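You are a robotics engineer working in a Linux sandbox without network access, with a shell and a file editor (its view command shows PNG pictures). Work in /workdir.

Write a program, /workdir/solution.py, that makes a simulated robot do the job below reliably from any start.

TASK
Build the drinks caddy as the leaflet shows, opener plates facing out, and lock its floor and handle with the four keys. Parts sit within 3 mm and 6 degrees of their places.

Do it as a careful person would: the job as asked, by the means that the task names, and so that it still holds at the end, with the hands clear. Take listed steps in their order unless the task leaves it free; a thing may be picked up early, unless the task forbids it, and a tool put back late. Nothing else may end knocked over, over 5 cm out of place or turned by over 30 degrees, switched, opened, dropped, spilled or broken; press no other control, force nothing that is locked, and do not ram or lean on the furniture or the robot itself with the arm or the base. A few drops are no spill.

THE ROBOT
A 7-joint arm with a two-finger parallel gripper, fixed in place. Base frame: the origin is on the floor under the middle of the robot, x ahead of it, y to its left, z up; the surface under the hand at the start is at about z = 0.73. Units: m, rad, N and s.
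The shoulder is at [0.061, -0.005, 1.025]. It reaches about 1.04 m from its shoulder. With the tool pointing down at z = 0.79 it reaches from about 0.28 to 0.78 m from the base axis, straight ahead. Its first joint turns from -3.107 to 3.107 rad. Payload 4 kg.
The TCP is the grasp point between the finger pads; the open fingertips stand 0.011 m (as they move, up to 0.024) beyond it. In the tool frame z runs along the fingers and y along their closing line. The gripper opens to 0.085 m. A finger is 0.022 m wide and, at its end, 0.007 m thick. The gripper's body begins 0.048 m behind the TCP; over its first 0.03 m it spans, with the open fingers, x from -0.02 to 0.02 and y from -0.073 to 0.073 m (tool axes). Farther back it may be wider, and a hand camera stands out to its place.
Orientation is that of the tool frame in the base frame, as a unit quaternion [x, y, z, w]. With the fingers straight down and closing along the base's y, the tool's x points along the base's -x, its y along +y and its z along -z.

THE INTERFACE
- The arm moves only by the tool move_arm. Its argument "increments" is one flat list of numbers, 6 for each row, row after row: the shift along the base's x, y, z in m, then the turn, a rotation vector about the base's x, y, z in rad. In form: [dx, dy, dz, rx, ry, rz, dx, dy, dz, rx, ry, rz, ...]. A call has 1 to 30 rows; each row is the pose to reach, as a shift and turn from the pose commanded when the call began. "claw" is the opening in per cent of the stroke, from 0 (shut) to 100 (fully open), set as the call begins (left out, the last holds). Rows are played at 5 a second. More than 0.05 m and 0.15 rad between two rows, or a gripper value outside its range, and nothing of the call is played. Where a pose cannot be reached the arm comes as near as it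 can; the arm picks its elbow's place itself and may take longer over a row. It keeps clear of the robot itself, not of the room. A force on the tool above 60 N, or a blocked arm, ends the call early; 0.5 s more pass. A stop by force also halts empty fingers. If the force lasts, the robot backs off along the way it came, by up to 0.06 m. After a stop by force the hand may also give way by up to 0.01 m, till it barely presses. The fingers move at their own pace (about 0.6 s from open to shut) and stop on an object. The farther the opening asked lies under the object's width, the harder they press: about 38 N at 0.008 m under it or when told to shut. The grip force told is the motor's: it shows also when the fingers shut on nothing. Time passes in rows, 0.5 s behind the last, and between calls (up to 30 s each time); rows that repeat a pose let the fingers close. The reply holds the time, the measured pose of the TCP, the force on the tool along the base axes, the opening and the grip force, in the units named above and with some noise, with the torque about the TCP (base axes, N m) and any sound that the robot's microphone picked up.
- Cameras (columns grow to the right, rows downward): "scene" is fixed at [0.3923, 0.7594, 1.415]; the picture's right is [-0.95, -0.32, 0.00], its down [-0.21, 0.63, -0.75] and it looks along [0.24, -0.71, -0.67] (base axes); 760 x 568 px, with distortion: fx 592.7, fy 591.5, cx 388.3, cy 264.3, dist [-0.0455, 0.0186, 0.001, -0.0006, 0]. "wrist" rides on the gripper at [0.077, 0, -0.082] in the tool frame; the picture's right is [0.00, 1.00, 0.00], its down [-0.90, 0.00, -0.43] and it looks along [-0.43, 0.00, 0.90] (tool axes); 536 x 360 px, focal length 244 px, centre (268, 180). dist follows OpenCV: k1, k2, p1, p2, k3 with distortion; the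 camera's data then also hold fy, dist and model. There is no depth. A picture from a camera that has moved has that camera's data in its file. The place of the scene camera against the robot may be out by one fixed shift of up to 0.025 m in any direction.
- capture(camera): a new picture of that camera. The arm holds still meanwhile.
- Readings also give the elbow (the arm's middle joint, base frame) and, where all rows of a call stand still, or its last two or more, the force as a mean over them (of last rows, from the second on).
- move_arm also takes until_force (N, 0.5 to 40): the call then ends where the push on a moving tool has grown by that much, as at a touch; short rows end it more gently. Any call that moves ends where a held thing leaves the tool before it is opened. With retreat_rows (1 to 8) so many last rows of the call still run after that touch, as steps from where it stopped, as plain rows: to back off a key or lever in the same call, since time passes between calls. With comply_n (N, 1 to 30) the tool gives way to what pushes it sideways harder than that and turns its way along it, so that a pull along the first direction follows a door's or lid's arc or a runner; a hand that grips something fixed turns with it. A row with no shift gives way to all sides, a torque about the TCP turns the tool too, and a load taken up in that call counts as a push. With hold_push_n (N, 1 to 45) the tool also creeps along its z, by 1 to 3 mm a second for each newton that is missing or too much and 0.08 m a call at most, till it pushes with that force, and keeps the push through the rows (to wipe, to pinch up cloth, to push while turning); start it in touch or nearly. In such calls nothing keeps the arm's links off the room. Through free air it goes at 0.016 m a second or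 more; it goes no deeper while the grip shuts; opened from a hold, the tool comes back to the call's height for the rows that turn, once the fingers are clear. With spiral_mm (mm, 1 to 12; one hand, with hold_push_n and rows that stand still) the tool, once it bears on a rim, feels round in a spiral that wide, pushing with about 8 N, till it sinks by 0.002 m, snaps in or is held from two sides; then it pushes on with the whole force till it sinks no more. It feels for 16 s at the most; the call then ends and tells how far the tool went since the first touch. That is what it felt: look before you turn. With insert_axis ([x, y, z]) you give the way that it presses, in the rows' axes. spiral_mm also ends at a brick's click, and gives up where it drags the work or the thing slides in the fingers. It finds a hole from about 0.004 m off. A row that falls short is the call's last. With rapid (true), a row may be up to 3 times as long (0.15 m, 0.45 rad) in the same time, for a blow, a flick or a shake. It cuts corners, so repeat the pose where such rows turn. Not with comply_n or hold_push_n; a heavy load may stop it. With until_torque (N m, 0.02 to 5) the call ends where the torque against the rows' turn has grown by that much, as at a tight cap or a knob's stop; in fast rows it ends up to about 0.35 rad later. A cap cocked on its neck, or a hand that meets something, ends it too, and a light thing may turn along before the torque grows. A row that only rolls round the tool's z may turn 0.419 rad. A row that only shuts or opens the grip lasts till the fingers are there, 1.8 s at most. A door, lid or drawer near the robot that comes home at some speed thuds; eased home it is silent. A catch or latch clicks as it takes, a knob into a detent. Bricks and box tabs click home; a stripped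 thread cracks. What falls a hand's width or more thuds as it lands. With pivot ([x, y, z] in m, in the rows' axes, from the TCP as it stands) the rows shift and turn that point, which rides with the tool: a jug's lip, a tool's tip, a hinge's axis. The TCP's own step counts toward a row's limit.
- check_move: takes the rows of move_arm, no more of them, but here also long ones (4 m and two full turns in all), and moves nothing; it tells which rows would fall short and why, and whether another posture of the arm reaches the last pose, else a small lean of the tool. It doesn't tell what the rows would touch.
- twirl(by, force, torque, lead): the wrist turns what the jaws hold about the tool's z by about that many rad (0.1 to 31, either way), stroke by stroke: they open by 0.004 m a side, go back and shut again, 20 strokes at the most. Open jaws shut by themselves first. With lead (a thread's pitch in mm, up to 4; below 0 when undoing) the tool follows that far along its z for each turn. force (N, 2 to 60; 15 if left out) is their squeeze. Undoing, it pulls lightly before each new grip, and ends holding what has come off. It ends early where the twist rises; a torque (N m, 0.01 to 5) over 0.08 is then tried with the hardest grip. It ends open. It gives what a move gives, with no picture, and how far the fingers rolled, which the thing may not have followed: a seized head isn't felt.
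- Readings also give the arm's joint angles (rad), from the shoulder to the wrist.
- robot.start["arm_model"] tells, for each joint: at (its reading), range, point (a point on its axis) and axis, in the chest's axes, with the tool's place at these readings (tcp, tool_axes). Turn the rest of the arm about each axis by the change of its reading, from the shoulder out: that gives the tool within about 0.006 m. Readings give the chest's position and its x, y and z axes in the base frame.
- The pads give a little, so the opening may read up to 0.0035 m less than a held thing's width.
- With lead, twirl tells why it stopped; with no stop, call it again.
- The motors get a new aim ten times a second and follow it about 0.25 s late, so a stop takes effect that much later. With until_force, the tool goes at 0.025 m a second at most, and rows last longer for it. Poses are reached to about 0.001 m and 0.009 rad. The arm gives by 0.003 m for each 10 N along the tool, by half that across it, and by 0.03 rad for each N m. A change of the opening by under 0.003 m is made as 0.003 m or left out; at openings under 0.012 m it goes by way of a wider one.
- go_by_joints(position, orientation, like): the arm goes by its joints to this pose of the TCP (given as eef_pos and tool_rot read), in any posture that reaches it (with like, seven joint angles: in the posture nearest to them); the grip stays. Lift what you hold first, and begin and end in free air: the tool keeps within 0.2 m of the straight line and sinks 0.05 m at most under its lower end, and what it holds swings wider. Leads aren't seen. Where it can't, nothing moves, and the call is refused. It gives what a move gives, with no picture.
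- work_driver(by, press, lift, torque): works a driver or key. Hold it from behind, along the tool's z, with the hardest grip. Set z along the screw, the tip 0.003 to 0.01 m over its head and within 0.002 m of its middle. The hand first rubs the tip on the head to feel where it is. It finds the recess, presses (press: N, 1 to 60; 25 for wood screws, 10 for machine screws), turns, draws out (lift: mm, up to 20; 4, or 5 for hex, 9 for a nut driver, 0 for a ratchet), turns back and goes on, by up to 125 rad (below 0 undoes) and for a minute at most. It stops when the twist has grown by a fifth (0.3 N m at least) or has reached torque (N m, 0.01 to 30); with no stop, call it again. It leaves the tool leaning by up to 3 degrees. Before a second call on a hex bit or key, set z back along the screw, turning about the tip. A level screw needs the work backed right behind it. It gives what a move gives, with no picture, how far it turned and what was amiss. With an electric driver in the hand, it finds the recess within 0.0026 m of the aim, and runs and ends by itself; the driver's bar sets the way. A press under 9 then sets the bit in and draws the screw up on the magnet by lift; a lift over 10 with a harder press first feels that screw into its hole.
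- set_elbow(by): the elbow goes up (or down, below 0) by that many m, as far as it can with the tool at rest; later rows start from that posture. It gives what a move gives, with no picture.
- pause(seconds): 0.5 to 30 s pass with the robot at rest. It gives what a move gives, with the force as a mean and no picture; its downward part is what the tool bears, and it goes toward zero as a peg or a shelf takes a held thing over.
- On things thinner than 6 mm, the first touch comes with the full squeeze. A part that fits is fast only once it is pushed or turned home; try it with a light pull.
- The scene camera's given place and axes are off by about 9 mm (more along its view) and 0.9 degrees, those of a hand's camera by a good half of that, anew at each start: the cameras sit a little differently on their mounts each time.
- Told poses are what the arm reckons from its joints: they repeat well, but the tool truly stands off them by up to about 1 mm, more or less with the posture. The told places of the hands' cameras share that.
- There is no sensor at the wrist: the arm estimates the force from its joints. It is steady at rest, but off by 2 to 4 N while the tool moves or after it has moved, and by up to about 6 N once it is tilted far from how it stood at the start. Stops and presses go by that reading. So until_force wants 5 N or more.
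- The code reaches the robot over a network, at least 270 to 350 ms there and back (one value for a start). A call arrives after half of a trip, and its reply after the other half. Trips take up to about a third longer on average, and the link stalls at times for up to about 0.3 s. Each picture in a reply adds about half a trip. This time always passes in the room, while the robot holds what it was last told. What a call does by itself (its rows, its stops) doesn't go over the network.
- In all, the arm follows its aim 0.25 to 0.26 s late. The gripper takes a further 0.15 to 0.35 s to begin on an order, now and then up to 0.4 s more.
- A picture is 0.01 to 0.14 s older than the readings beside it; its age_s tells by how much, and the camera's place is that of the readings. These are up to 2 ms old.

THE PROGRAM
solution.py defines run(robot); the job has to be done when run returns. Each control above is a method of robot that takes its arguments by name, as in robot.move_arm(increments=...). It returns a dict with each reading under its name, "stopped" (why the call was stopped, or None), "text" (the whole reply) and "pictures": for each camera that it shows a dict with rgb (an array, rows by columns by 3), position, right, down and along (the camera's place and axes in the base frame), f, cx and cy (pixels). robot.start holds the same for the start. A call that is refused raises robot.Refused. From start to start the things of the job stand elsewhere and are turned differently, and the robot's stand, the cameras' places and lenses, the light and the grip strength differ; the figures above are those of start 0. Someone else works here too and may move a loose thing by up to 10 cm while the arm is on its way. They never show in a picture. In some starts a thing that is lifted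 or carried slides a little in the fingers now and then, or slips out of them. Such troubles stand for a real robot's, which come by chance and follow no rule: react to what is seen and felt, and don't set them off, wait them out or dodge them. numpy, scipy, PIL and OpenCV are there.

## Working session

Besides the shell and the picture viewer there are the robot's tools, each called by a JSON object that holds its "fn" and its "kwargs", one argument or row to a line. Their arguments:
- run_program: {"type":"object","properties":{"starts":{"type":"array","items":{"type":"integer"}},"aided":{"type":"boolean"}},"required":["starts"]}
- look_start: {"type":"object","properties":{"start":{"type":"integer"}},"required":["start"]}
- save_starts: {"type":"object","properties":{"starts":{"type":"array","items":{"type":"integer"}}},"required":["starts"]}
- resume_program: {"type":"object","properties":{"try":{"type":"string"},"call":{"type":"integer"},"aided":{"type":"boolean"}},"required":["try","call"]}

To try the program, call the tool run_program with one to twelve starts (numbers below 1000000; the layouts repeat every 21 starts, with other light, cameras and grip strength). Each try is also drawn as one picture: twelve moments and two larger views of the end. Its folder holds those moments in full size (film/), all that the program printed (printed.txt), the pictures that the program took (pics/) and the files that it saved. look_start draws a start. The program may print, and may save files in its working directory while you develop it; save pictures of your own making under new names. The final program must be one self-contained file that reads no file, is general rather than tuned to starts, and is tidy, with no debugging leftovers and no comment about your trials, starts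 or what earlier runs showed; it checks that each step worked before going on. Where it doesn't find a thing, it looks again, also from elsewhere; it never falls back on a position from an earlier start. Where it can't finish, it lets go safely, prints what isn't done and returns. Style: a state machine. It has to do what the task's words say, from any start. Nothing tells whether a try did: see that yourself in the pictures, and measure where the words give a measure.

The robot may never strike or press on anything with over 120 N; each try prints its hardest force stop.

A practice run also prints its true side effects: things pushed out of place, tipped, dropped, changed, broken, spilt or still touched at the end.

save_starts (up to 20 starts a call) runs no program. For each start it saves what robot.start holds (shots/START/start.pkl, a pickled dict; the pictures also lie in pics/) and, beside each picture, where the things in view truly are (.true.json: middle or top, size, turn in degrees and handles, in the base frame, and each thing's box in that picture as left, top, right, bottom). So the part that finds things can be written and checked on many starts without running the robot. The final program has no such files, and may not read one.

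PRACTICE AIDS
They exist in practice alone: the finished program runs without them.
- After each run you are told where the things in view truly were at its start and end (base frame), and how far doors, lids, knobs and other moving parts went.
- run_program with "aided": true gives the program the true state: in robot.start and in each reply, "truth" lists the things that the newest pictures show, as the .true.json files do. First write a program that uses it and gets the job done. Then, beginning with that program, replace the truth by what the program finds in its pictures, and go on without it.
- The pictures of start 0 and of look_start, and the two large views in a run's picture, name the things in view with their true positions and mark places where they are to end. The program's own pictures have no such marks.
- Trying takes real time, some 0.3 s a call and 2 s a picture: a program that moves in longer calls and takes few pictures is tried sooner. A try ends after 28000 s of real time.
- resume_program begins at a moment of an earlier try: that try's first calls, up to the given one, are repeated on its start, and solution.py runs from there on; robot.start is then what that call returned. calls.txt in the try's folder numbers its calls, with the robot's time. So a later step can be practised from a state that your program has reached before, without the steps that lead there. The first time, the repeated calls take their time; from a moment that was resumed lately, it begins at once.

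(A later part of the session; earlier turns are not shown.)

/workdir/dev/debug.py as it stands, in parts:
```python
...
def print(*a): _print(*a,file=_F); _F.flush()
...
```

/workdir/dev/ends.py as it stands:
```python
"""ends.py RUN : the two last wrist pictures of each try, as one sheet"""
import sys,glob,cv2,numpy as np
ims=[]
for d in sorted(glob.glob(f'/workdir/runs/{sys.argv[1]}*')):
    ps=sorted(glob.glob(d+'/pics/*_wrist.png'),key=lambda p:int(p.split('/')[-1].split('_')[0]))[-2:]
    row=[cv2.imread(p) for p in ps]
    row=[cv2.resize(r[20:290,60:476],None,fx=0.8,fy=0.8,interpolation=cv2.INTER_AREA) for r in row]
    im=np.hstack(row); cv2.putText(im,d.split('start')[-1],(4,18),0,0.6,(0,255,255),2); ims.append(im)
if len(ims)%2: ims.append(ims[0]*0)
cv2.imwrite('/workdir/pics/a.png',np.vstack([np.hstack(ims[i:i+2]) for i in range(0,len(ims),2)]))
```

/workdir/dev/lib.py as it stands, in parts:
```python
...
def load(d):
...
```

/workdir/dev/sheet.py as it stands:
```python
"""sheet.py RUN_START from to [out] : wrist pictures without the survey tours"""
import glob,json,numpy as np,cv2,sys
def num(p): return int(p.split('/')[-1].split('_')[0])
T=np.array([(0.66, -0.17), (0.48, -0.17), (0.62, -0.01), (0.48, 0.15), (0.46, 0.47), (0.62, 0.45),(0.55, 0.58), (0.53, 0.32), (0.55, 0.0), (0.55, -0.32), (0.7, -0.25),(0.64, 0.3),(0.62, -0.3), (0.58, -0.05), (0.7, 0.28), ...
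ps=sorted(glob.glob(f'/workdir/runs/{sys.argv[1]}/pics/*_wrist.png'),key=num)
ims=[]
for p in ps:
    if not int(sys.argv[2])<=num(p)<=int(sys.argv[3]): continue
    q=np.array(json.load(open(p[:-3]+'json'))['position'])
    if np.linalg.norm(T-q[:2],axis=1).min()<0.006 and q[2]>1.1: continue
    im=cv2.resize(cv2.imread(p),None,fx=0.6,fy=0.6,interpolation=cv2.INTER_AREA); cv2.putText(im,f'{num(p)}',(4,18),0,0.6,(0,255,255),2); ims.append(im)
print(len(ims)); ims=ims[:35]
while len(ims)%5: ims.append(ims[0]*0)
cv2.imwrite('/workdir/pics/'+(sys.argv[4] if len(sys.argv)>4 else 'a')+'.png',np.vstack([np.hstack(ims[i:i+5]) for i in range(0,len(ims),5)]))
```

```bash
cd /workdir && grep -n "^==\|^  [a-z]\|\[12[5-9]\]\|\[15[0-3]\]\|\[17[0-2]\]\|\[19[1-3]\]" runs/mock7/dbg.txt | grep -B3 -A1 "\[12[5-9]\]\|\[15[0-3]\]\|\[17[0-2]\]\|\[19[1-3]\]" | cut -c1-150 | head -60; head -20 /tmp/m412.txt; grep -n "hand hits" -r dev/*.py | cut -c1-160
```

```text
263:  carry
270:  stand_end
281:  hook_end
283:    [125] picture 36
285:  slide_end
286:    [126] 135s move 13 [ -4.04 -34.45   0.2    0.     0.     0.75]  -> [0.5781, 0.1968, 0.9198] R[0.  0.  0.8] F[0, 0, 0] T[0, 0, 0] w18.0 el1.40 
287:  release
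288:    [127] 136s move 1 [0. 0. 0. 0. 0. 0.] c32 -> [0.5781, 0.1968, 0.9198] R[0. 0. 0.] F[0, 0, 0] T[0, 0, 0] w27.0 el1.40 q[0.4 0.  0. ] 
289:    [128] 138s move 5 [ 0.  0. 60.  0.  0. -0.]  -> [0.5781, 0.1968, 0.9798] R[0. 0. 0.] F[0, 0, 0] T[0, 0, 0] w27.0 el1.40 q[0.4 0.  0. ] 
290:  check
291:    [129] picture 37
294:  truth floor [0.574, 0.1251, 0.73] -93.06117271757577 t0: end[77, 0, 0]/0/t0
--
315:  stand_end
327:  hook_end
331:  slide_end
332:    [150] 162s move 13 [ 4.04 34.78  0.2   0.   -0.    0.62]  -> [0.5703, 0.0528, 0.9199] R[-0.   0.   0.6] F[0, 0, 0] T[0, 0, 0] w18.0 el1.40 q[0
333:  release
334:    [151] 164s move 1 [0. 0. 0. 0. 0. 0.] c32 -> [0.5703, 0.0528, 0.9199] R[0. 0. 0.] F[0, 0, 0] T[0, 0, 0] w27.0 el1.40 q[0.1 0.  0. ] 
335:    [152] 165s move 6 [ 0.  0. 60. -0.  0.  0.]  -> [0.5703, 0.0528, 0.9799] R[0. 0. 0.] F[0, 0, 0] T[0, 0, 0] w27.0 el1.40 q[0.1 0.  0. ] 
336:  check
337:    [153] picture 43
340:  truth floor [0.574, 0.1251, 0.73] -93.06117271757577 t0: end[77, 0, 0]/0/t0 end[-77, 0, 0]/-180/t0
--
354:  carry
361:  align
371:  insert
373:    [170] 184s move 15 [  0.  -0. -29.  -0.   0.  -0.] u15 -> [0.5796, 0.2307, 0.7818] R[0. 0. 0.] F[0, 0, 0] T[0, 0, 0] w28.0 el1.40 q[0.6 0.  0.
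375:  release
376:    [171] 186s move 1 [0. 0. 0. 0. 0. 0.] c43 -> [0.5796, 0.2307, 0.7818] R[0. 0. 0.] F[0, 0, 0] T[0, 0, 0] w37.0 el1.40 q[0.6 0.  0. ] 
377:    [172] 188s move 4 [ 1.05 17.86 37.81  0.07 -0.   -0.11]  -> [0.5807, 0.2485, 0.8196] R[ 0.1  0.1 -0.1] F[0, 0, 0] T[0, 0, 0] w37.0 el1.40 q[0.
378:  check
--
397:  carry
404:  align
414:  insert
416:    [191] 208s move 15 [  0.   0. -29.  -0.   0.  -0.] u15 -> [0.5684, 0.0197, 0.7818] R[0. 0. 0.] F[0, 0, 0] T[0, 0, 0] w28.0 el1.40 q[-0.2  0.  
418:  release
419:    [192] 210s move 1 [0. 0. 0. 0. 0. 0.] c43 -> [0.5684, 0.0197, 0.7818] R[0. 0. 0.] F[0, 0, 0] T[0, 0, 0] w37.0 el1.40 q[-0.2  0.   0. ] 
420:    [193] 212s move 4 [ -0.99 -17.99  37.76  -0.01  -0.06   0.02]  -> [0.5674, 0.0017, 0.8195] R[-0.1 -0.1 -0. ] F[0, 0, 0] T[0, 0, 0] w37.0 el1.4
421:  check
MOCK hand hits 133 -1.2
MOCK hand hits 134 -1.2
MOCK hand hits 134 -1.2
MOCK hand hits 134 -1.2
MOCK hand hits 134 -1.2
MOCK hand hits 156 -0.3
MOCK hand hits 157 -0.3
MOCK hand hits 157 -0.3
MOCK hand hits 157 -0.3
MOCK hand hits 157 -0.3
MOCK hand hits 176 -0.8
MOCK hand hits 197 -0.8
Done: the caddy is built and locked.

dev/mock.py:81:            if g<0 and not until_force: print('MOCK hand hits',s.n,round(g,1))
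```

{"fn": "run_program", "kwargs": {
  "starts": [450,451,452,453,454,455,456,457,458,459,460,461]
}}

```text
start 450: the program ran to its end; ended at 997 s after 482 calls; force stops 0; side effects: none; picture: runs/043_start450/film.png
truly, at the start (base frame, m): caddy floor middle [0.546, 0.097, 0.742], turned -89.0 degrees; caddy end middle [0.628, 0.344, 0.844], turned 101.0 degrees; caddy side middle [0.617, 0.399, 0.774], turned -79.0 degrees; cross divider middle [0.607, 0.45, 0.762], turned -79.0 degrees; caddy end middle [0.518, -0.081, 0.844], turned -75.0 degrees; caddy side middle [0.532, -0.135, 0.774], turned -75.0 degrees; short divider middle [0.546, -0.185, 0.762], turned -75.0 degrees; caddy handle middle [0.692, 0.131, 0.739], turned -81.0 degrees; tusk key middle [0.56, 0.24, 0.751], turned -46.0 degrees; tusk key middle [0.659, -0.048, 0.751], turned 23.0 degrees; tusk key middle [0.458, 0.4, 0.751], turned 61.0 degrees; tusk key middle [0.388, -0.021, 0.751], turned -103.0 degrees; board rack middle [0.531, -0.131, 0.743], turned -75.0 degrees; key block middle [0.418, 0.12, 0.742], turned -90.0 degrees; caddy leaflet middle [0.845, 0.021, 0.863], turned -89.0 degrees
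truly, at the end (base frame, m): caddy floor middle [0.555, 0.109, 0.742], turned -88.0 degrees; caddy end middle [0.552, 0.188, 0.836], turned 92.0 degrees; caddy side middle [0.483, 0.108, 0.79], turned 2.0 degrees; cross divider middle [0.555, 0.111, 0.802], turned 92.0 degrees; caddy end middle [0.557, 0.032, 0.836], turned -88.0 degrees; caddy side middle [0.627, 0.113, 0.79], turned 2.0 degrees; short divider middle [0.555, 0.111, 0.802], turned 2.0 degrees; caddy handle middle [0.555, 0.11, 0.911], turned 92.0 degrees; tusk key middle [0.552, 0.202, 0.919], turned 92.0 degrees; tusk key middle [0.558, 0.017, 0.919], turned 92.0 degrees; tusk key middle [0.552, 0.202, 0.753], turned 92.0 degrees; tusk key middle [0.558, 0.017, 0.753], turned -88.0 degrees; end rack middle [0.618, 0.395, 0.743], turned -79.0 degrees; key block middle [0.418, 0.12, 0.742], turned -90.0 degrees
Done: the caddy is built and locked.

start 451: the program ran to its end; ended at 1025 s after 460 calls; force stops 0; side effects: none; picture: runs/043_start451/film.png
truly, at the start (base frame, m): caddy floor middle [0.662, 0.138, 0.742], turned -84.0 degrees; caddy end middle [0.639, 0.317, 0.844], turned 109.0 degrees; caddy side middle [0.621, 0.37, 0.774], turned -71.0 degrees; cross divider middle [0.603, 0.419, 0.762], turned -71.0 degrees; caddy end middle [0.737, -0.095, 0.844], turned -114.0 degrees; caddy side middle [0.713, -0.146, 0.774], turned -114.0 degrees; short divider middle [0.692, -0.194, 0.762], turned -114.0 degrees; caddy handle middle [0.809, 0.219, 0.739], turned 96.0 degrees; tusk key middle [0.825, -0.001, 0.751], turned -144.0 degrees; tusk key middle [0.59, -0.017, 0.751], turned 24.0 degrees; tusk key middle [0.57, -0.111, 0.751], turned -32.0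 degrees; tusk key middle [0.489, -0.007, 0.751], turned -89.0 degrees; key block middle [0.518, 0.12, 0.742], turned -90.0 degrees; end rack middle [0.622, 0.366, 0.743], turned -71.0 degrees
truly, at the end (base frame, m): caddy floor middle [0.662, 0.134, 0.742], turned -86.0 degrees; caddy end middle [0.656, 0.211, 0.836], turned 94.0 degrees; caddy side middle [0.733, 0.14, 0.79], turned -176.0 degrees; cross divider middle [0.662, 0.135, 0.802], turned -86.0 degrees; caddy end middle [0.667, 0.056, 0.836], turned -86.0 degrees; caddy side middle [0.59, 0.13, 0.79], turned 4.0 degrees; short divider middle [0.661, 0.135, 0.802], turned 4.0 degrees; caddy handle middle [0.661, 0.133, 0.911], turned 94.0 degrees; tusk key middle [0.668, 0.041, 0.919], turned -86.0 degrees; tusk key middle [0.656, 0.226, 0.753], turned -86.0 degrees; tusk key middle [0.668, 0.041, 0.753], turned -86.0 degrees; tusk key middle [0.655, 0.226, 0.919], turned 94.0 degrees; end rack middle [0.622, 0.366, 0.743], turned -71.0 degrees; key block middle [0.518, 0.12, 0.742], turned -90.0 degrees
Done: the caddy is built and locked.

start 452: the program ran to its end; ended at 930 s after 442 calls; force stops 0; side effects: none; picture: runs/043_start452/film.png
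truly, at the start (base frame, m): caddy floor middle [0.627, 0.208, 0.742], turned -88.0 degrees; caddy end middle [0.491, 0.447, 0.844], turned 57.0 degrees; caddy side middle [0.521, 0.494, 0.774], turned -123.0 degrees; cross divider middle [0.549, 0.538, 0.762], turned -123.0 degrees; caddy end middle [0.567, -0.022, 0.844], turned -123.0 degrees; caddy side middle [0.537, -0.069, 0.774], turned -123.0 degrees; short divider middle [0.509, -0.113, 0.762], turned -123.0 degrees; caddy handle middle [0.76, 0.22, 0.739], turned -86.0 degrees; tusk key middle [0.51, 0.319, 0.751], turned -21.0 degrees; tusk key middle [0.429, 0.076, 0.751], turned -164.0 degrees; tusk key middle [0.74, 0.044, 0.751], turned -115.0 degrees; tusk key middle [0.705, 0.36, 0.751], turned -139.0 degrees; key block middle [0.468, 0.22, 0.742], turned -90.0 degrees; end rack middle [0.519, 0.491, 0.743], turned -123.0 degrees; board rack middle [0.539, -0.066, 0.743], turned -123.0 degrees
truly, at the end (base frame, m): caddy floor middle [0.632, 0.206, 0.742], turned -80.0 degrees; caddy end middle [0.619, 0.282, 0.836], turned 100.0 degrees; caddy side middle [0.562, 0.194, 0.79], turned 10.0 degrees; cross divider middle [0.633, 0.207, 0.802], turned -80.0 degrees; caddy end middle [0.646, 0.129, 0.836], turned -80.0 degrees; caddy side middle [0.703, 0.22, 0.79], turned 10.0 degrees; short divider middle [0.633, 0.207, 0.802], turned 10.0 degrees; caddy handle middle [0.633, 0.205, 0.911], turned -80.0 degrees; tusk key middle [0.616, 0.297, 0.753], turned 100.0 degrees; tusk key middle [0.617, 0.297, 0.919], turned -80.0 degrees; tusk key middle [0.649, 0.115, 0.919], turned -80.0 degrees; end rack middle [0.519, 0.491, 0.743], turned -123.0 degrees; key block middle [0.468, 0.22, 0.742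], turned -90.0 degrees; caddy leaflet middle [0.921, 0.299, 0.863], turned -83.0 degrees
Done: the caddy is built and locked.

start 453: the program ran to its end; ended at 1055 s after 505 calls; force stops 0; side effects: none; picture: runs/043_start453/film.png
truly, at the start (base frame, m): caddy floor middle [0.613, 0.12, 0.742], turned -90.0 degrees; caddy end middle [0.62, 0.322, 0.844], turned 95.0 degrees; caddy side middle [0.615, 0.378, 0.774], turned -85.0 degrees; cross divider middle [0.61, 0.43, 0.762], turned -85.0 degrees; caddy end middle [0.573, -0.065, 0.844], turned -126.0 degrees; caddy side middle [0.541, -0.111, 0.774], turned -126.0 degrees; short divider middle [0.51, -0.153, 0.762], turned -126.0 degrees; caddy handle middle [0.747, 0.114, 0.739], turned -91.0 degrees; tusk key middle [0.443, 0.253, 0.751], turned -37.0 degrees; tusk key middle [0.602, 0.262, 0.751], turned 138.0 degrees; tusk key middle [0.506, 0.03, 0.751], turned 12.0 degrees; tusk key middle [0.507, 0.293, 0.751], turned 166.0 degrees; key block middle [0.468, 0.12, 0.742], turned -90.0 degrees; end rack middle [0.615, 0.374, 0.743], turned -85.0 degrees
truly, at the end (base frame, m): caddy floor middle [0.615, 0.129, 0.742], turned -88.0 degrees; caddy end middle [0.612, 0.208, 0.836], turned 92.0 degrees; caddy side middle [0.687, 0.134, 0.79], turned 2.0 degrees; cross divider middle [0.615, 0.131, 0.802], turned -88.0 degrees; caddy end middle [0.618, 0.052, 0.836], turned -88.0 degrees; caddy side middle [0.543, 0.128, 0.79], turned 2.0 degrees; short divider middle [0.615, 0.131, 0.802], turned 2.0 degrees; caddy handle middle [0.614, 0.13, 0.911], turned -88.0 degrees; tusk key middle [0.619, 0.038, 0.919], turned 92.0 degrees; tusk key middle [0.611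, 0.222, 0.919], turned 92.0 degrees; tusk key middle [0.618, 0.037, 0.753], turned 92.0 degrees; tusk key middle [0.612, 0.222, 0.753], turned 92.0 degrees; end rack middle [0.615, 0.374, 0.743], turned -85.0 degrees; key block middle [0.468, 0.12, 0.742], turned -90.0 degrees
Done: the caddy is built and locked.

start 454: the program ran to its end; ended at 793 s after 389 calls; force stops 0; side effects: none; picture: runs/043_start454/film.png
truly, at the start (base frame, m): caddy floor middle [0.574, 0.062, 0.742], turned -95.0 degrees; caddy end middle [0.587, 0.237, 0.844], turned 97.0 degrees; caddy side middle [0.579, 0.293, 0.774], turned -83.0 degrees; cross divider middle [0.573, 0.344, 0.762], turned -83.0 degrees; caddy end middle [0.661, -0.186, 0.844], turned -103.0 degrees; caddy side middle [0.648, -0.24, 0.774], turned -103.0 degrees; short divider middle [0.637, -0.291, 0.762], turned -103.0 degrees; caddy handle middle [0.703, 0.032, 0.739], turned -87.0 degrees; tusk key middle [0.455, -0.136, 0.751], turned 150.0 degrees; tusk key middle [0.547, -0.114, 0.751], turned 33.0 degrees; tusk key middle [0.386, 0.195, 0.751], turned -123.0 degrees; tusk key middle [0.425, 0.262, 0.751], turned 34.0 degrees; key block middle [0.418, 0.07, 0.742], turned -90.0 degrees; end rack middle [0.58, 0.289, 0.743], turned -83.0 degrees
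truly, at the end (base frame, m): caddy floor middle [0.576, 0.061, 0.742], turned -96.0 degrees; caddy end middle [0.584, 0.138, 0.836], turned 84.0 degrees; caddy side middle [0.648, 0.055, 0.79], turned -6.0 degrees; cross divider middle [0.576, 0.062, 0.802], turned -96.0 degrees; caddy end middle [0.568, -0.016, 0.836], turned -96.0 degrees; caddy side middle [0.504, 0.069, 0.79], turned -6.0 degrees; short divider middle [0.576, 0.062, 0.802], turned -6.0 degrees; caddy handle middle [0.576, 0.061, 0.911], turned 84.0 degrees; tusk key middle [0.567, -0.031, 0.919], turned 84.0 degrees; tusk key middle [0.566, -0.032, 0.753], turned -96.0 degrees; tusk key middle [0.585, 0.153, 0.919], turned -96.0 degrees; tusk key middle [0.585, 0.153, 0.753], turned 84.0 degrees; end rack middle [0.58, 0.289, 0.743], turned -83.0 degrees; key block middle [0.418, 0.07, 0.742], turned -90.0 degrees; caddy leaflet middle [0.879, 0.066, 0.863], turned -85.0 degrees
Done: the caddy is built and locked.

start 455: the program ran to its end; ended at 761 s after 370 calls; force stops 0; side effects: none; picture: runs/043_start455/film.png
truly, at the start (base frame, m): caddy floor middle [0.545, 0.233, 0.742], turned 85.0 degrees; caddy end middle [0.571, 0.424, 0.844], turned 105.0 degrees; caddy side middle [0.556, 0.478, 0.774], turned -75.0 degrees; cross divider middle [0.542, 0.528, 0.762], turned -75.0 degrees; caddy end middle [0.549, -0.092, 0.844], turned -94.0 degrees; caddy side middle [0.546, -0.148, 0.774], turned -94.0 degrees; short divider middle [0.542, -0.2, 0.762], turned -94.0 degrees; caddy handle middle [0.675, 0.085, 0.739], turned -93.0 degrees; tusk key middle [0.423, 0.503, 0.751], turned -101.0 degrees; tusk key middle [0.361, 0.16, 0.751], turned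 21.0 degrees; tusk key middle [0.42, -0.126, 0.751], turned -112.0 degrees; tusk key middle [0.405, 0.455, 0.751], turned -73.0 degrees; key block middle [0.418, 0.17, 0.742], turned -90.0 degrees; end rack middle [0.557, 0.474, 0.743], turned -75.0 degrees
truly, at the end (base frame, m): caddy floor middle [0.548, 0.229, 0.742], turned 85.0 degrees; caddy end middle [0.555, 0.307, 0.836], turned 85.0 degrees; caddy side middle [0.62, 0.223, 0.79], turned -5.0 degrees; cross divider middle [0.549, 0.23, 0.802], turned 85.0 degrees; caddy end middle [0.541, 0.151, 0.836], turned -95.0 degrees; caddy side middle [0.477, 0.237, 0.79], turned -5.0 degrees; short divider middle [0.548, 0.23, 0.802], turned -5.0 degrees; caddy handle middle [0.547, 0.229, 0.911], turned -95.0 degrees; tusk key middle [0.556, 0.321, 0.919], turned -95.0 degrees; tusk key middle [0.539, 0.137, 0.919], turned -95.0 degrees; tusk key middle [0.557, 0.321, 0.753], turned 85.0 degrees; end rack middle [0.558, 0.473, 0.743], turned -75.0 degrees; key block middle [0.418, 0.17, 0.742], turned -90.0 degrees; caddy leaflet middle [0.863, 0.211, 0.863], turned -84.0 degrees
Done: the caddy is built and locked.

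start 456: the program ran to its end; ended at 1114 s after 564 calls; force stops 0; side effects: none; picture: runs/043_start456/film.png
truly, at the start (base frame, m): caddy floor middle [0.56, 0.316, 0.742], turned -89.0 degrees; caddy end middle [0.512, 0.513, 0.844], turned 110.0 degrees; caddy side middle [0.494, 0.566, 0.774], turned -70.0 degrees; cross divider middle [0.476, 0.615, 0.762], turned -70.0 degrees; caddy end middle [0.557, 0.039, 0.844], turned -112.0 degrees; caddy side middle [0.536, -0.013, 0.774], turned -112.0 degrees; short divider middle [0.517, -0.061, 0.762], turned -112.0 degrees; caddy handle middle [0.691, 0.248, 0.739], turned -86.0 degrees; tusk key middle [0.428, 0.105, 0.751], turned 58.0 degrees; tusk key middle [0.579, 0.131, 0.751], turned -110.0 degrees; tusk key middle [0.538, 0.172, 0.751], turned -162.0 degrees; tusk key middle [0.399, 0.384, 0.751], turned -63.0 degrees; key block middle [0.418, 0.27, 0.742], turned -90.0 degrees; board rack middle [0.538, -0.009, 0.743], turned -112.0 degrees
truly, at the end (base frame, m): caddy floor middle [0.533, 0.267, 0.742], turned -89.0 degrees; caddy end middle [0.532, 0.345, 0.836], turned 90.0 degrees; caddy side middle [0.461, 0.268, 0.79], turned -179.0 degrees; cross divider middle [0.533, 0.269, 0.802], turned -89.0 degrees; caddy end middle [0.534, 0.189, 0.836], turned -89.0 degrees; caddy side middle [0.605, 0.269, 0.79], turned 1.0 degrees; short divider middle [0.533, 0.269, 0.802], turned 1.0 degrees; caddy handle middle [0.533, 0.267, 0.911], turned -89.0 degrees; tusk key middle [0.532, 0.36, 0.919], turned 90.0 degrees; tusk key middle [0.534, 0.174, 0.919], turned -89.0 degrees; tusk key middle [0.532, 0.36, 0.753], turned -90.0 degrees; end rack middle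 [0.495, 0.562, 0.743], turned -70.0 degrees; key block middle [0.418, 0.27, 0.742], turned -90.0 degrees; caddy leaflet middle [0.848, 0.32, 0.863], turned -84.0 degrees
Done: the caddy is built and locked.

start 457: the program ran to its end; ended at 864 s after 333 calls; force stops 0; side effects: none; picture: runs/043_start457/film.png
truly, at the start (base frame, m): caddy floor middle [0.52, 0.049, 0.742], turned -91.0 degrees; caddy end middle [0.592, 0.328, 0.844], turned 85.0 degrees; caddy side middle [0.596, 0.384, 0.774], turned -95.0 degrees; cross divider middle [0.601, 0.436, 0.762], turned -95.0 degrees; caddy end middle [0.576, -0.167, 0.844], turned -111.0 degrees; caddy side middle [0.556, -0.22, 0.774], turned -111.0 degrees; short divider middle [0.537, -0.268, 0.762], turned -111.0 degrees; caddy handle middle [0.637, 0.151, 0.739], turned 87.0 degrees; tusk key middle [0.413, 0.238, 0.751], turned 57.0 degrees; tusk key middle [0.452, -0.14, 0.751], turned -149.0 degrees; tusk key middle [0.397, -0.222, 0.751], turned 28.0 degrees; tusk key middle [0.413, -0.096, 0.751], turned -128.0 degrees; board rack middle [0.557, -0.216, 0.743], turned -111.0 degrees; polishing cloth middle [0.48, -0.53, 0.751], its own corners [[0.392, -0.496, 0.739], [0.439, -0.539, 0.732], [0.442, -0.583, 0.755], [0.603, -0.443, 0.731]], 28% lying open; oil bottle middle [0.658, -0.48, 0.767], turned -90.0 degrees; key block middle [0.368, 0.07, 0.742], turned -90.0 degrees
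truly, at the end (base frame, m): caddy floor middle [0.52, 0.051, 0.742], turned -91.0 degrees; caddy end middle [0.522, 0.128, 0.836], turned 89.0 degrees; cross divider middle [0.601, 0.436, 0.762], turned -95.0 degrees; caddy end middle [0.518, -0.027, 0.836], turned -92.0 degrees; caddy handle middle [0.637, 0.151, 0.739], turned 87.0 degrees; tusk key middle [0.522, 0.143, 0.753], turned 88.0 degrees; tusk key middle [0.452, -0.14, 0.751], turned -149.0 degrees; tusk key middle [0.397, -0.222, 0.751], turned 28.0 degrees; end rack middle [0.596, 0.38, 0.743], turned -95.0 degrees
Not done, because the side is not to be seen. Still to be put in: near side, cross divider, short divider, handle's first end, handle, left handle key, right handle key.

start 458: the program ran to its end; ended at 1030 s after 488 calls; force stops 0; side effects: none; picture: runs/043_start458/film.png
truly, at the start (base frame, m): caddy floor middle [0.675, 0.098, 0.742], turned -86.0 degrees; caddy end middle [0.647, 0.326, 0.844], turned 89.0 degrees; caddy side middle [0.648, 0.382, 0.774], turned -91.0 degrees; cross divider middle [0.65, 0.434, 0.762], turned -91.0 degrees; caddy end middle [0.588, -0.107, 0.844], turned -79.0 degrees; caddy side middle [0.599, -0.162, 0.774], turned -79.0 degrees; short divider middle [0.608, -0.213, 0.762], turned -79.0 degrees; caddy handle middle [0.825, 0.166, 0.739], turned -91.0 degrees; tusk key middle [0.523, 0.279, 0.751], turned -172.0 degrees; tusk key middle [0.682, -0.05, 0.751], turned -90.0 degrees; tusk key middle [0.624, 0.258, 0.751], turned 10.0 degrees; tusk key middle [0.483, 0.182, 0.751], turned 18.0 degrees; key block middle [0.518, 0.12, 0.742], turned -90.0 degrees; end rack middle [0.648, 0.378, 0.743], turned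 -91.0 degrees
truly, at the end (base frame, m): caddy floor middle [0.665, 0.097, 0.742], turned -84.0 degrees; caddy end middle [0.657, 0.175, 0.836], turned 96.0 degrees; caddy side middle [0.737, 0.106, 0.79], turned -174.0 degrees; cross divider middle [0.665, 0.098, 0.802], turned 96.0 degrees; caddy end middle [0.673, 0.02, 0.836], turned -84.0 degrees; caddy side middle [0.593, 0.091, 0.79], turned 6.0 degrees; short divider middle [0.665, 0.098, 0.802], turned 6.0 degrees; caddy handle middle [0.665, 0.098, 0.911], turned -84.0 degrees; tusk key middle [0.655, 0.189, 0.753], turned -84.0 degrees; tusk key middle [0.655, 0.19, 0.919], turned 96.0 degrees; tusk key middle [0.676, 0.006, 0.919], turned -84.0 degrees; end rack middle [0.648, 0.378, 0.743], turned -91.0 degrees; key block middle [0.518, 0.12, 0.742], turned -90.0 degrees
Done: the caddy is built and locked.

start 459: the program ran to its end; ended at 853 s after 409 calls; force stops 0; side effects: none; picture: runs/043_start459/film.png
truly, at the start (base frame, m): caddy floor middle [0.513, 0.27, 0.742], turned -90.0 degrees; caddy end middle [0.421, 0.506, 0.844], turned 66.0 degrees; caddy side middle [0.443, 0.557, 0.774], turned -114.0 degrees; cross divider middle [0.464, 0.605, 0.762], turned -114.0 degrees; caddy end middle [0.59, 0.073, 0.844], turned -102.0 degrees; caddy side middle [0.578, 0.018, 0.774], turned -102.0 degrees; short divider middle [0.567, -0.032, 0.762], turned -102.0 degrees; caddy handle middle [0.677, 0.397, 0.739], turned -96.0 degrees; tusk key middle [0.358, 0.424, 0.751], turned 10.0 degrees; tusk key middle [0.409, 0.265, 0.751], turned -10.0 degrees; tusk key middle [0.608, 0.426, 0.751], turned -156.0 degrees; tusk key middle [0.372, -0.014,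 0.751], turned 70.0 degrees; key block middle [0.368, 0.27, 0.742], turned -90.0 degrees; end rack middle [0.441, 0.554, 0.743], turned -114.0 degrees
truly, at the end (base frame, m): caddy floor middle [0.514, 0.268, 0.742], turned -92.0 degrees; caddy end middle [0.517, 0.346, 0.836], turned 88.0 degrees; caddy side middle [0.442, 0.27, 0.79], turned -2.0 degrees; cross divider middle [0.514, 0.268, 0.802], turned -92.0 degrees; caddy end middle [0.512, 0.19, 0.836], turned -92.0 degrees; caddy side middle [0.586, 0.266, 0.79], turned -2.0 degrees; short divider middle [0.514, 0.268, 0.802], turned -2.0 degrees; caddy handle middle [0.514, 0.268, 0.911], turned -92.0 degrees; tusk key middle [0.517, 0.36, 0.753], turned 88.0 degrees; tusk key middle [0.511, 0.175, 0.919], turned 88.0 degrees; tusk key middle [0.516, 0.36, 0.919], turned -92.0 degrees; end rack middle [0.441, 0.553, 0.743], turned -114.0 degrees; key block middle [0.368, 0.27, 0.742], turned -90.0 degrees
Done: the caddy is built and locked.

start 460: the program ran to its end; ended at 890 s after 438 calls; force stops 0; side effects: none; picture: runs/043_start460/film.png
truly, at the start (base frame, m): caddy floor middle [0.522, 0.128, 0.742], turned -91.0 degrees; caddy end middle [0.45, 0.31, 0.844], turned 77.0 degrees; caddy side middle [0.463, 0.364, 0.774], turned -103.0 degrees; cross divider middle [0.475, 0.415, 0.762], turned -103.0 degrees; caddy end middle [0.601, -0.133, 0.844], turned -85.0 degrees; caddy side middle [0.606, -0.189, 0.774], turned -85.0 degrees; short divider middle [0.611, -0.24, 0.762], turned -85.0 degrees; caddy handle middle [0.648, 0.037, 0.739], turned 92.0 degrees; tusk key middle [0.572, 0.276, 0.751], turned 129.0 degrees; tusk key middle [0.476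, -0.152, 0.751], turned 13.0 degrees; tusk key middle [0.56, -0.067, 0.751], turned -13.0 degrees; tusk key middle [0.482, -0.056, 0.751], turned 53.0 degrees; board rack middle [0.606, -0.185, 0.743], turned -85.0 degrees; polishing cloth middle [0.48, -0.48, 0.751], its own corners [[0.393, -0.446, 0.739], [0.439, -0.489, 0.732], [0.442, -0.533, 0.755], [0.603, -0.393, 0.731]], 28% lying open; oil bottle middle [0.658, -0.43, 0.767], turned -90.0 degrees; board wax tin middle [0.658, -0.53, 0.744], turned -90.0 degrees
truly, at the end (base frame, m): caddy floor middle [0.521, 0.125, 0.742], turned -93.0 degrees; caddy end middle [0.524, 0.204, 0.836], turned 87.0 degrees; caddy side middle [0.593, 0.123, 0.79], turned -3.0 degrees; cross divider middle [0.521, 0.127, 0.802], turned -93.0 degrees; caddy end middle [0.518, 0.048, 0.836], turned -93.0 degrees; caddy side middle [0.45, 0.13, 0.79], turned -3.0 degrees; short divider middle [0.521, 0.127, 0.802], turned -3.0 degrees; caddy handle middle [0.521, 0.126, 0.911], turned 87.0 degrees; tusk key middle [0.526, 0.218, 0.753], turned -93.0 degrees; tusk key middle [0.525, 0.219, 0.919], turned 88.0 degrees; tusk key middle [0.517, 0.034, 0.919], turned 87.0 degrees; end rack middle [0.462, 0.36, 0.743], turned -103.0 degrees; key block middle [0.368, 0.12, 0.742], turned -90.0 degrees; caddy leaflet middle [0.802, 0.208, 0.863], turned -84.0 degrees
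Done: the caddy is built and locked.

start 461: the program ran to its end; ended at 860 s after 422 calls; force stops 0; side effects: none; picture: runs/043_start461/film.png
truly, at the start (base frame, m): caddy floor middle [0.594, 0.133, 0.742], turned -84.0 degrees; caddy end middle [0.67, 0.338, 0.844], turned 106.0 degrees; caddy side middle [0.654, 0.392, 0.774], turned -74.0 degrees; cross divider middle [0.64, 0.442, 0.762], turned -74.0 degrees; caddy end middle [0.527, -0.121, 0.844], turned -83.0 degrees; caddy side middle [0.533, -0.177, 0.774], turned -83.0 degrees; short divider middle [0.539, -0.229, 0.762], turned -83.0 degrees; caddy handle middle [0.741, 0.161, 0.739], turned -82.0 degrees; tusk key middle [0.516, 0.316, 0.751], turned 103.0 degrees; tusk key middle [0.52, -0.033, 0.751], turned 43.0 degrees; tusk key middle [0.468, 0.357, 0.751], turned -170.0 degrees; tusk key middle [0.466, -0.044, 0.751], turned 3.0 degrees; key block middle [0.468, 0.12, 0.742], turned -90.0 degrees; end rack middle [0.655, 0.388, 0.743], turned -74.0 degrees
truly, at the end (base frame, m): caddy floor middle [0.601, 0.133, 0.742], turned -81.0 degrees; caddy end middle [0.589, 0.21, 0.836], turned 99.0 degrees; caddy side middle [0.672, 0.145, 0.79], turned 9.0 degrees; cross divider middle [0.601, 0.135, 0.802], turned -81.0 degrees; caddy end middle [0.612, 0.057, 0.836], turned -81.0 degrees; caddy side middle [0.53, 0.124, 0.79], turned 9.0 degrees; short divider middle [0.601, 0.134, 0.802], turned 9.0 degrees; caddy handle middle [0.6, 0.134, 0.911], turned -81.0 degrees; tusk key middle [0.587, 0.225, 0.753], turned 99.0 degrees; tusk key middle [0.615, 0.041, 0.753], turned 99.0 degrees; tusk key middle [0.586, 0.225, 0.919], turned -81.0 degrees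; tusk key middle [0.615, 0.042, 0.919], turned -81.0 degrees; end rack middle [0.655, 0.388, 0.743], turned -74.0 degrees; key block middle [0.468, 0.12, 0.742], turned -90.0 degrees
Done: the caddy is built and locked.
```

```bash
cd /workdir && cp solution.py final_v43.py && cp -r src src_v43 && python dev/ends.py 043 && cp pics/a.png pics/c.png && python dev/sheet.py 043_start457 160 999 b && python - <<'E'
import glob,json,numpy as np
for d in sorted(glob.glob('runs/043_*')):
    ps=sorted(glob.glob(d+'/pics/*_wrist.json'),key=lambda p:int(p.split('/')[-1].split('_')[0]))
    hits=[]
    for p in ps:
        q=np.array(json.load(open(p))['position'])
        if np.linalg.norm(q[:2]-(0.48,-0.17))<0.006 and abs(q[2]-1.15)<0.05: hits.append(int(p.split('/')[-1].split('_')[0]))
    print(d,hits)
E
```

```text
24
runs/043_start450 [7, 68]
runs/043_start451 [9, 352]
runs/043_start452 [7]
runs/043_start453 [7, 332, 466]
runs/043_start454 [7]
runs/043_start455 [7]
runs/043_start456 [7, 374]
runs/043_start457 [7, 224, 275, 326]
runs/043_start458 [7, 117]
runs/043_start459 [7, 188]
runs/043_start460 [7, 108]
runs/043_start461 [7, 299]
```

View /workdir/pics/c.png

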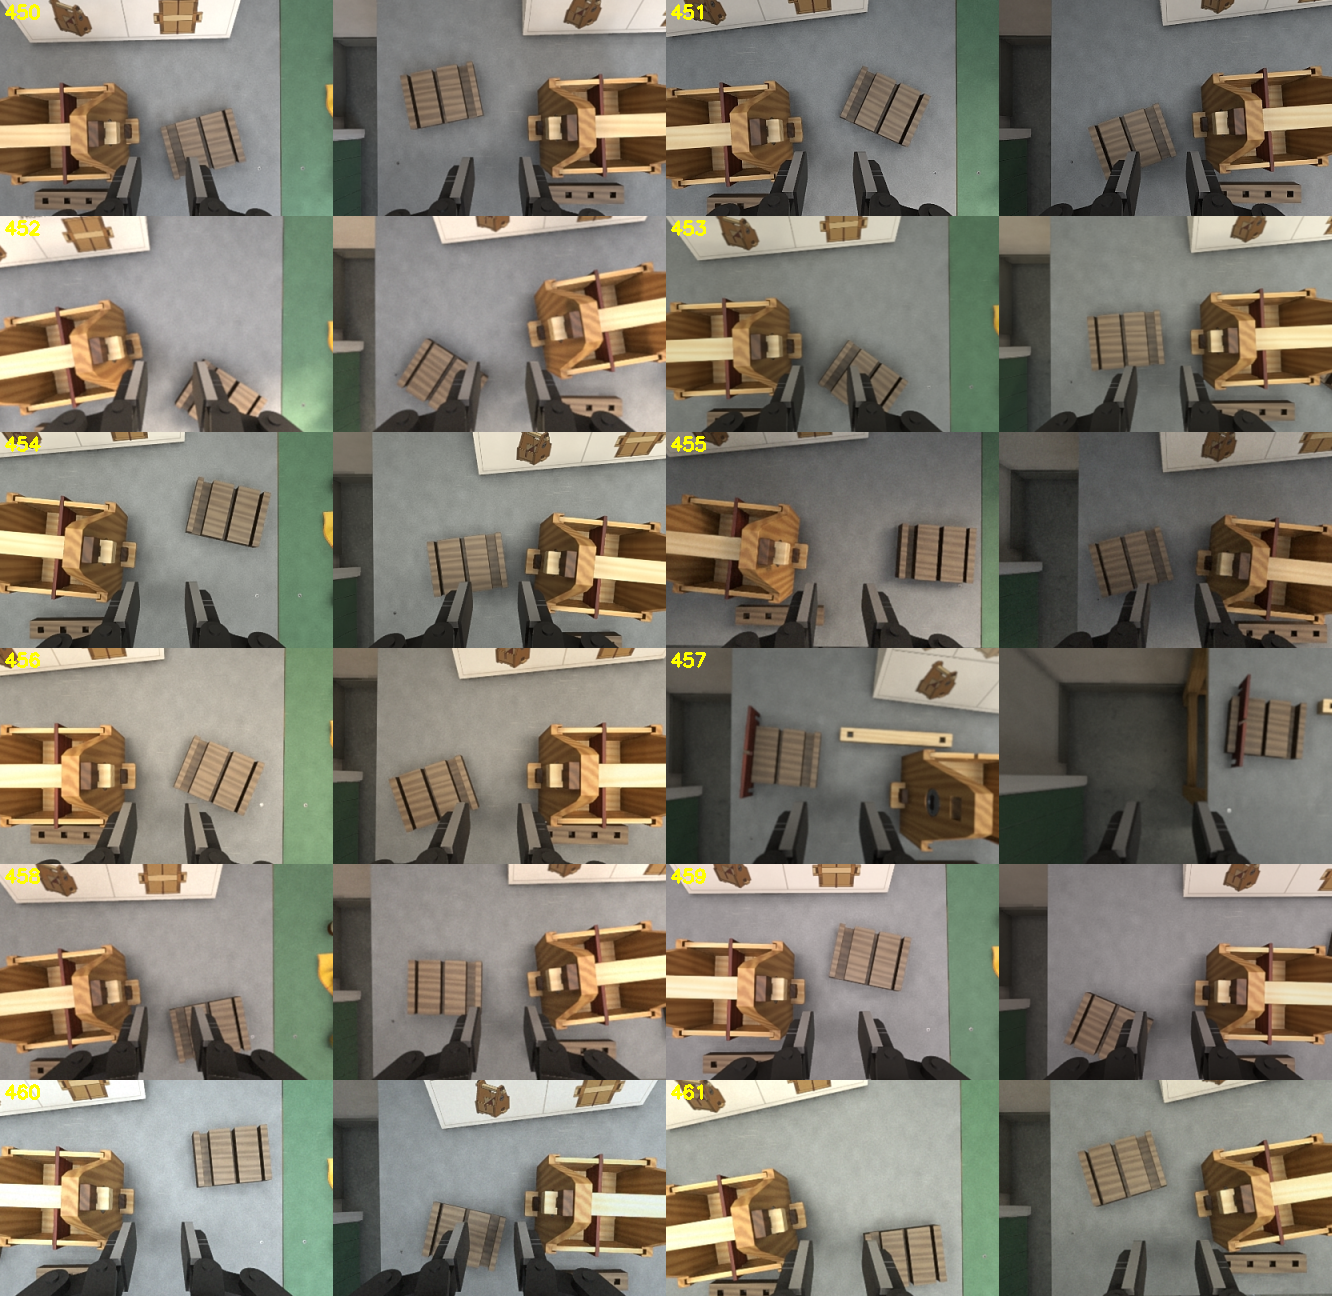

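View /workdir/runs/043_start457/film.png

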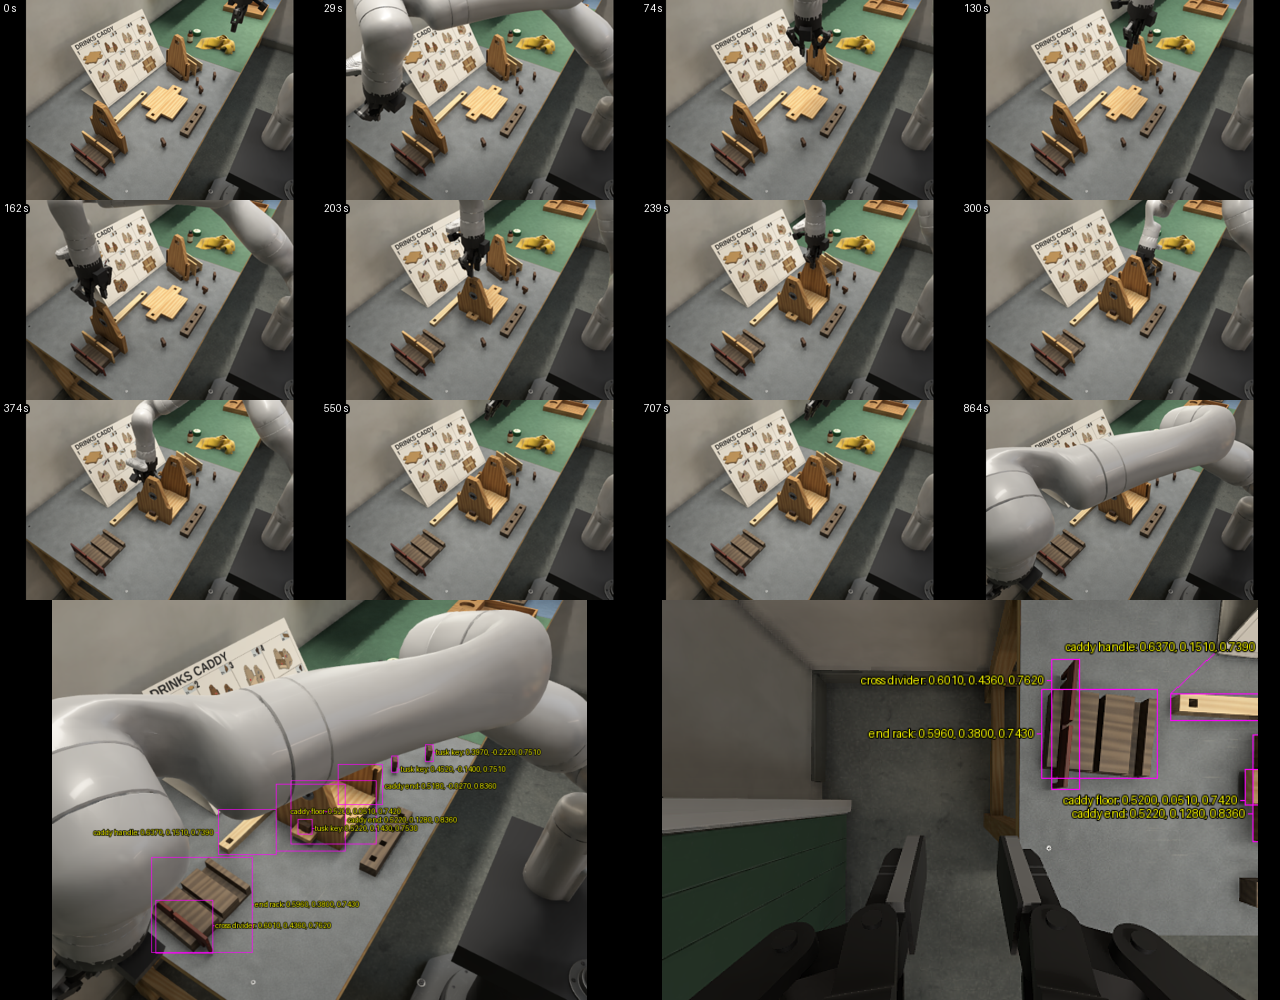

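View /workdir/pics/b.png

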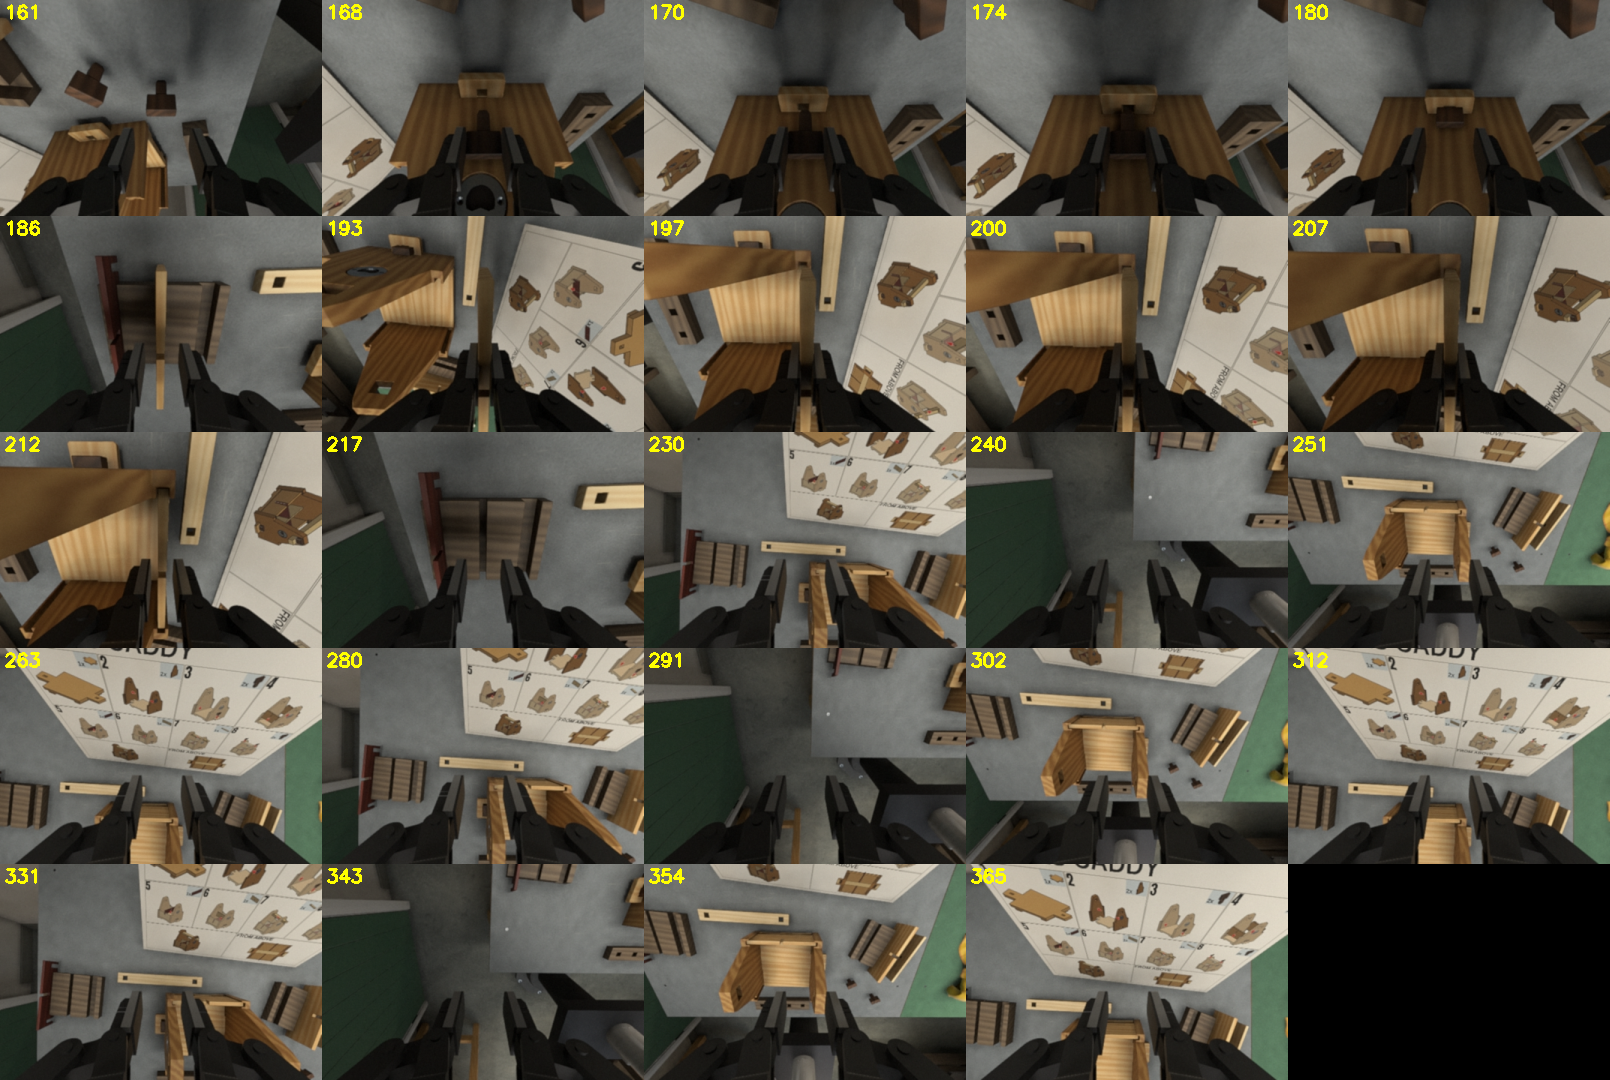

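```bash
cd /workdir && cmp solution.py final_v43.py && echo same && python -m py_compile solution.py && echo compiles && wc -l solution.py && grep -nE "open\(|np\.load|pickle|imwrite|imread|\.save\(|truth|start [0-9]|TODO|debug" solution.py | head -20; echo ---; grep -n "print(" solution.py; echo ---; ls runs/043 | head -30; for d in runs/043/*/; do echo "== $d"; tail -n 4 $d/printed.txt 2>/dev/null; done
```

```text
same
compiles
2379 solution.py
---
2330:        print(f"Not sure of the {', '.join(amiss)}." if amiss else "Done: the caddy is built and locked.")
2362:        print(f"Not done, because {self.last_trouble}. Still to be put in: {left or 'nothing'}.")
---
== runs/043/*/ls: cannot access 'runs/043': No such file or directory
```

```bash
cd /workdir && for d in runs/043_start*/; do echo "== $d: $(tail -n 3 $d/printed.txt 2>/dev/null)"; done
```

```text
== runs/043_start450/: Done: the caddy is built and locked.
== runs/043_start451/: Done: the caddy is built and locked.
== runs/043_start452/: Done: the caddy is built and locked.
== runs/043_start453/: Done: the caddy is built and locked.
== runs/043_start454/: Done: the caddy is built and locked.
== runs/043_start455/: Done: the caddy is built and locked.
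== runs/043_start456/: Done: the caddy is built and locked.
== runs/043_start457/: Not done, because the side is not to be seen. Still to be put in: near side, cross divider, short divider, handle's first end, handle, left handle key, right handle key.
== runs/043_start458/: Done: the caddy is built and locked.
== runs/043_start459/: Done: the caddy is built and locked.
== runs/043_start460/: Done: the caddy is built and locked.
== runs/043_start461/: Done: the caddy is built and locked.
```

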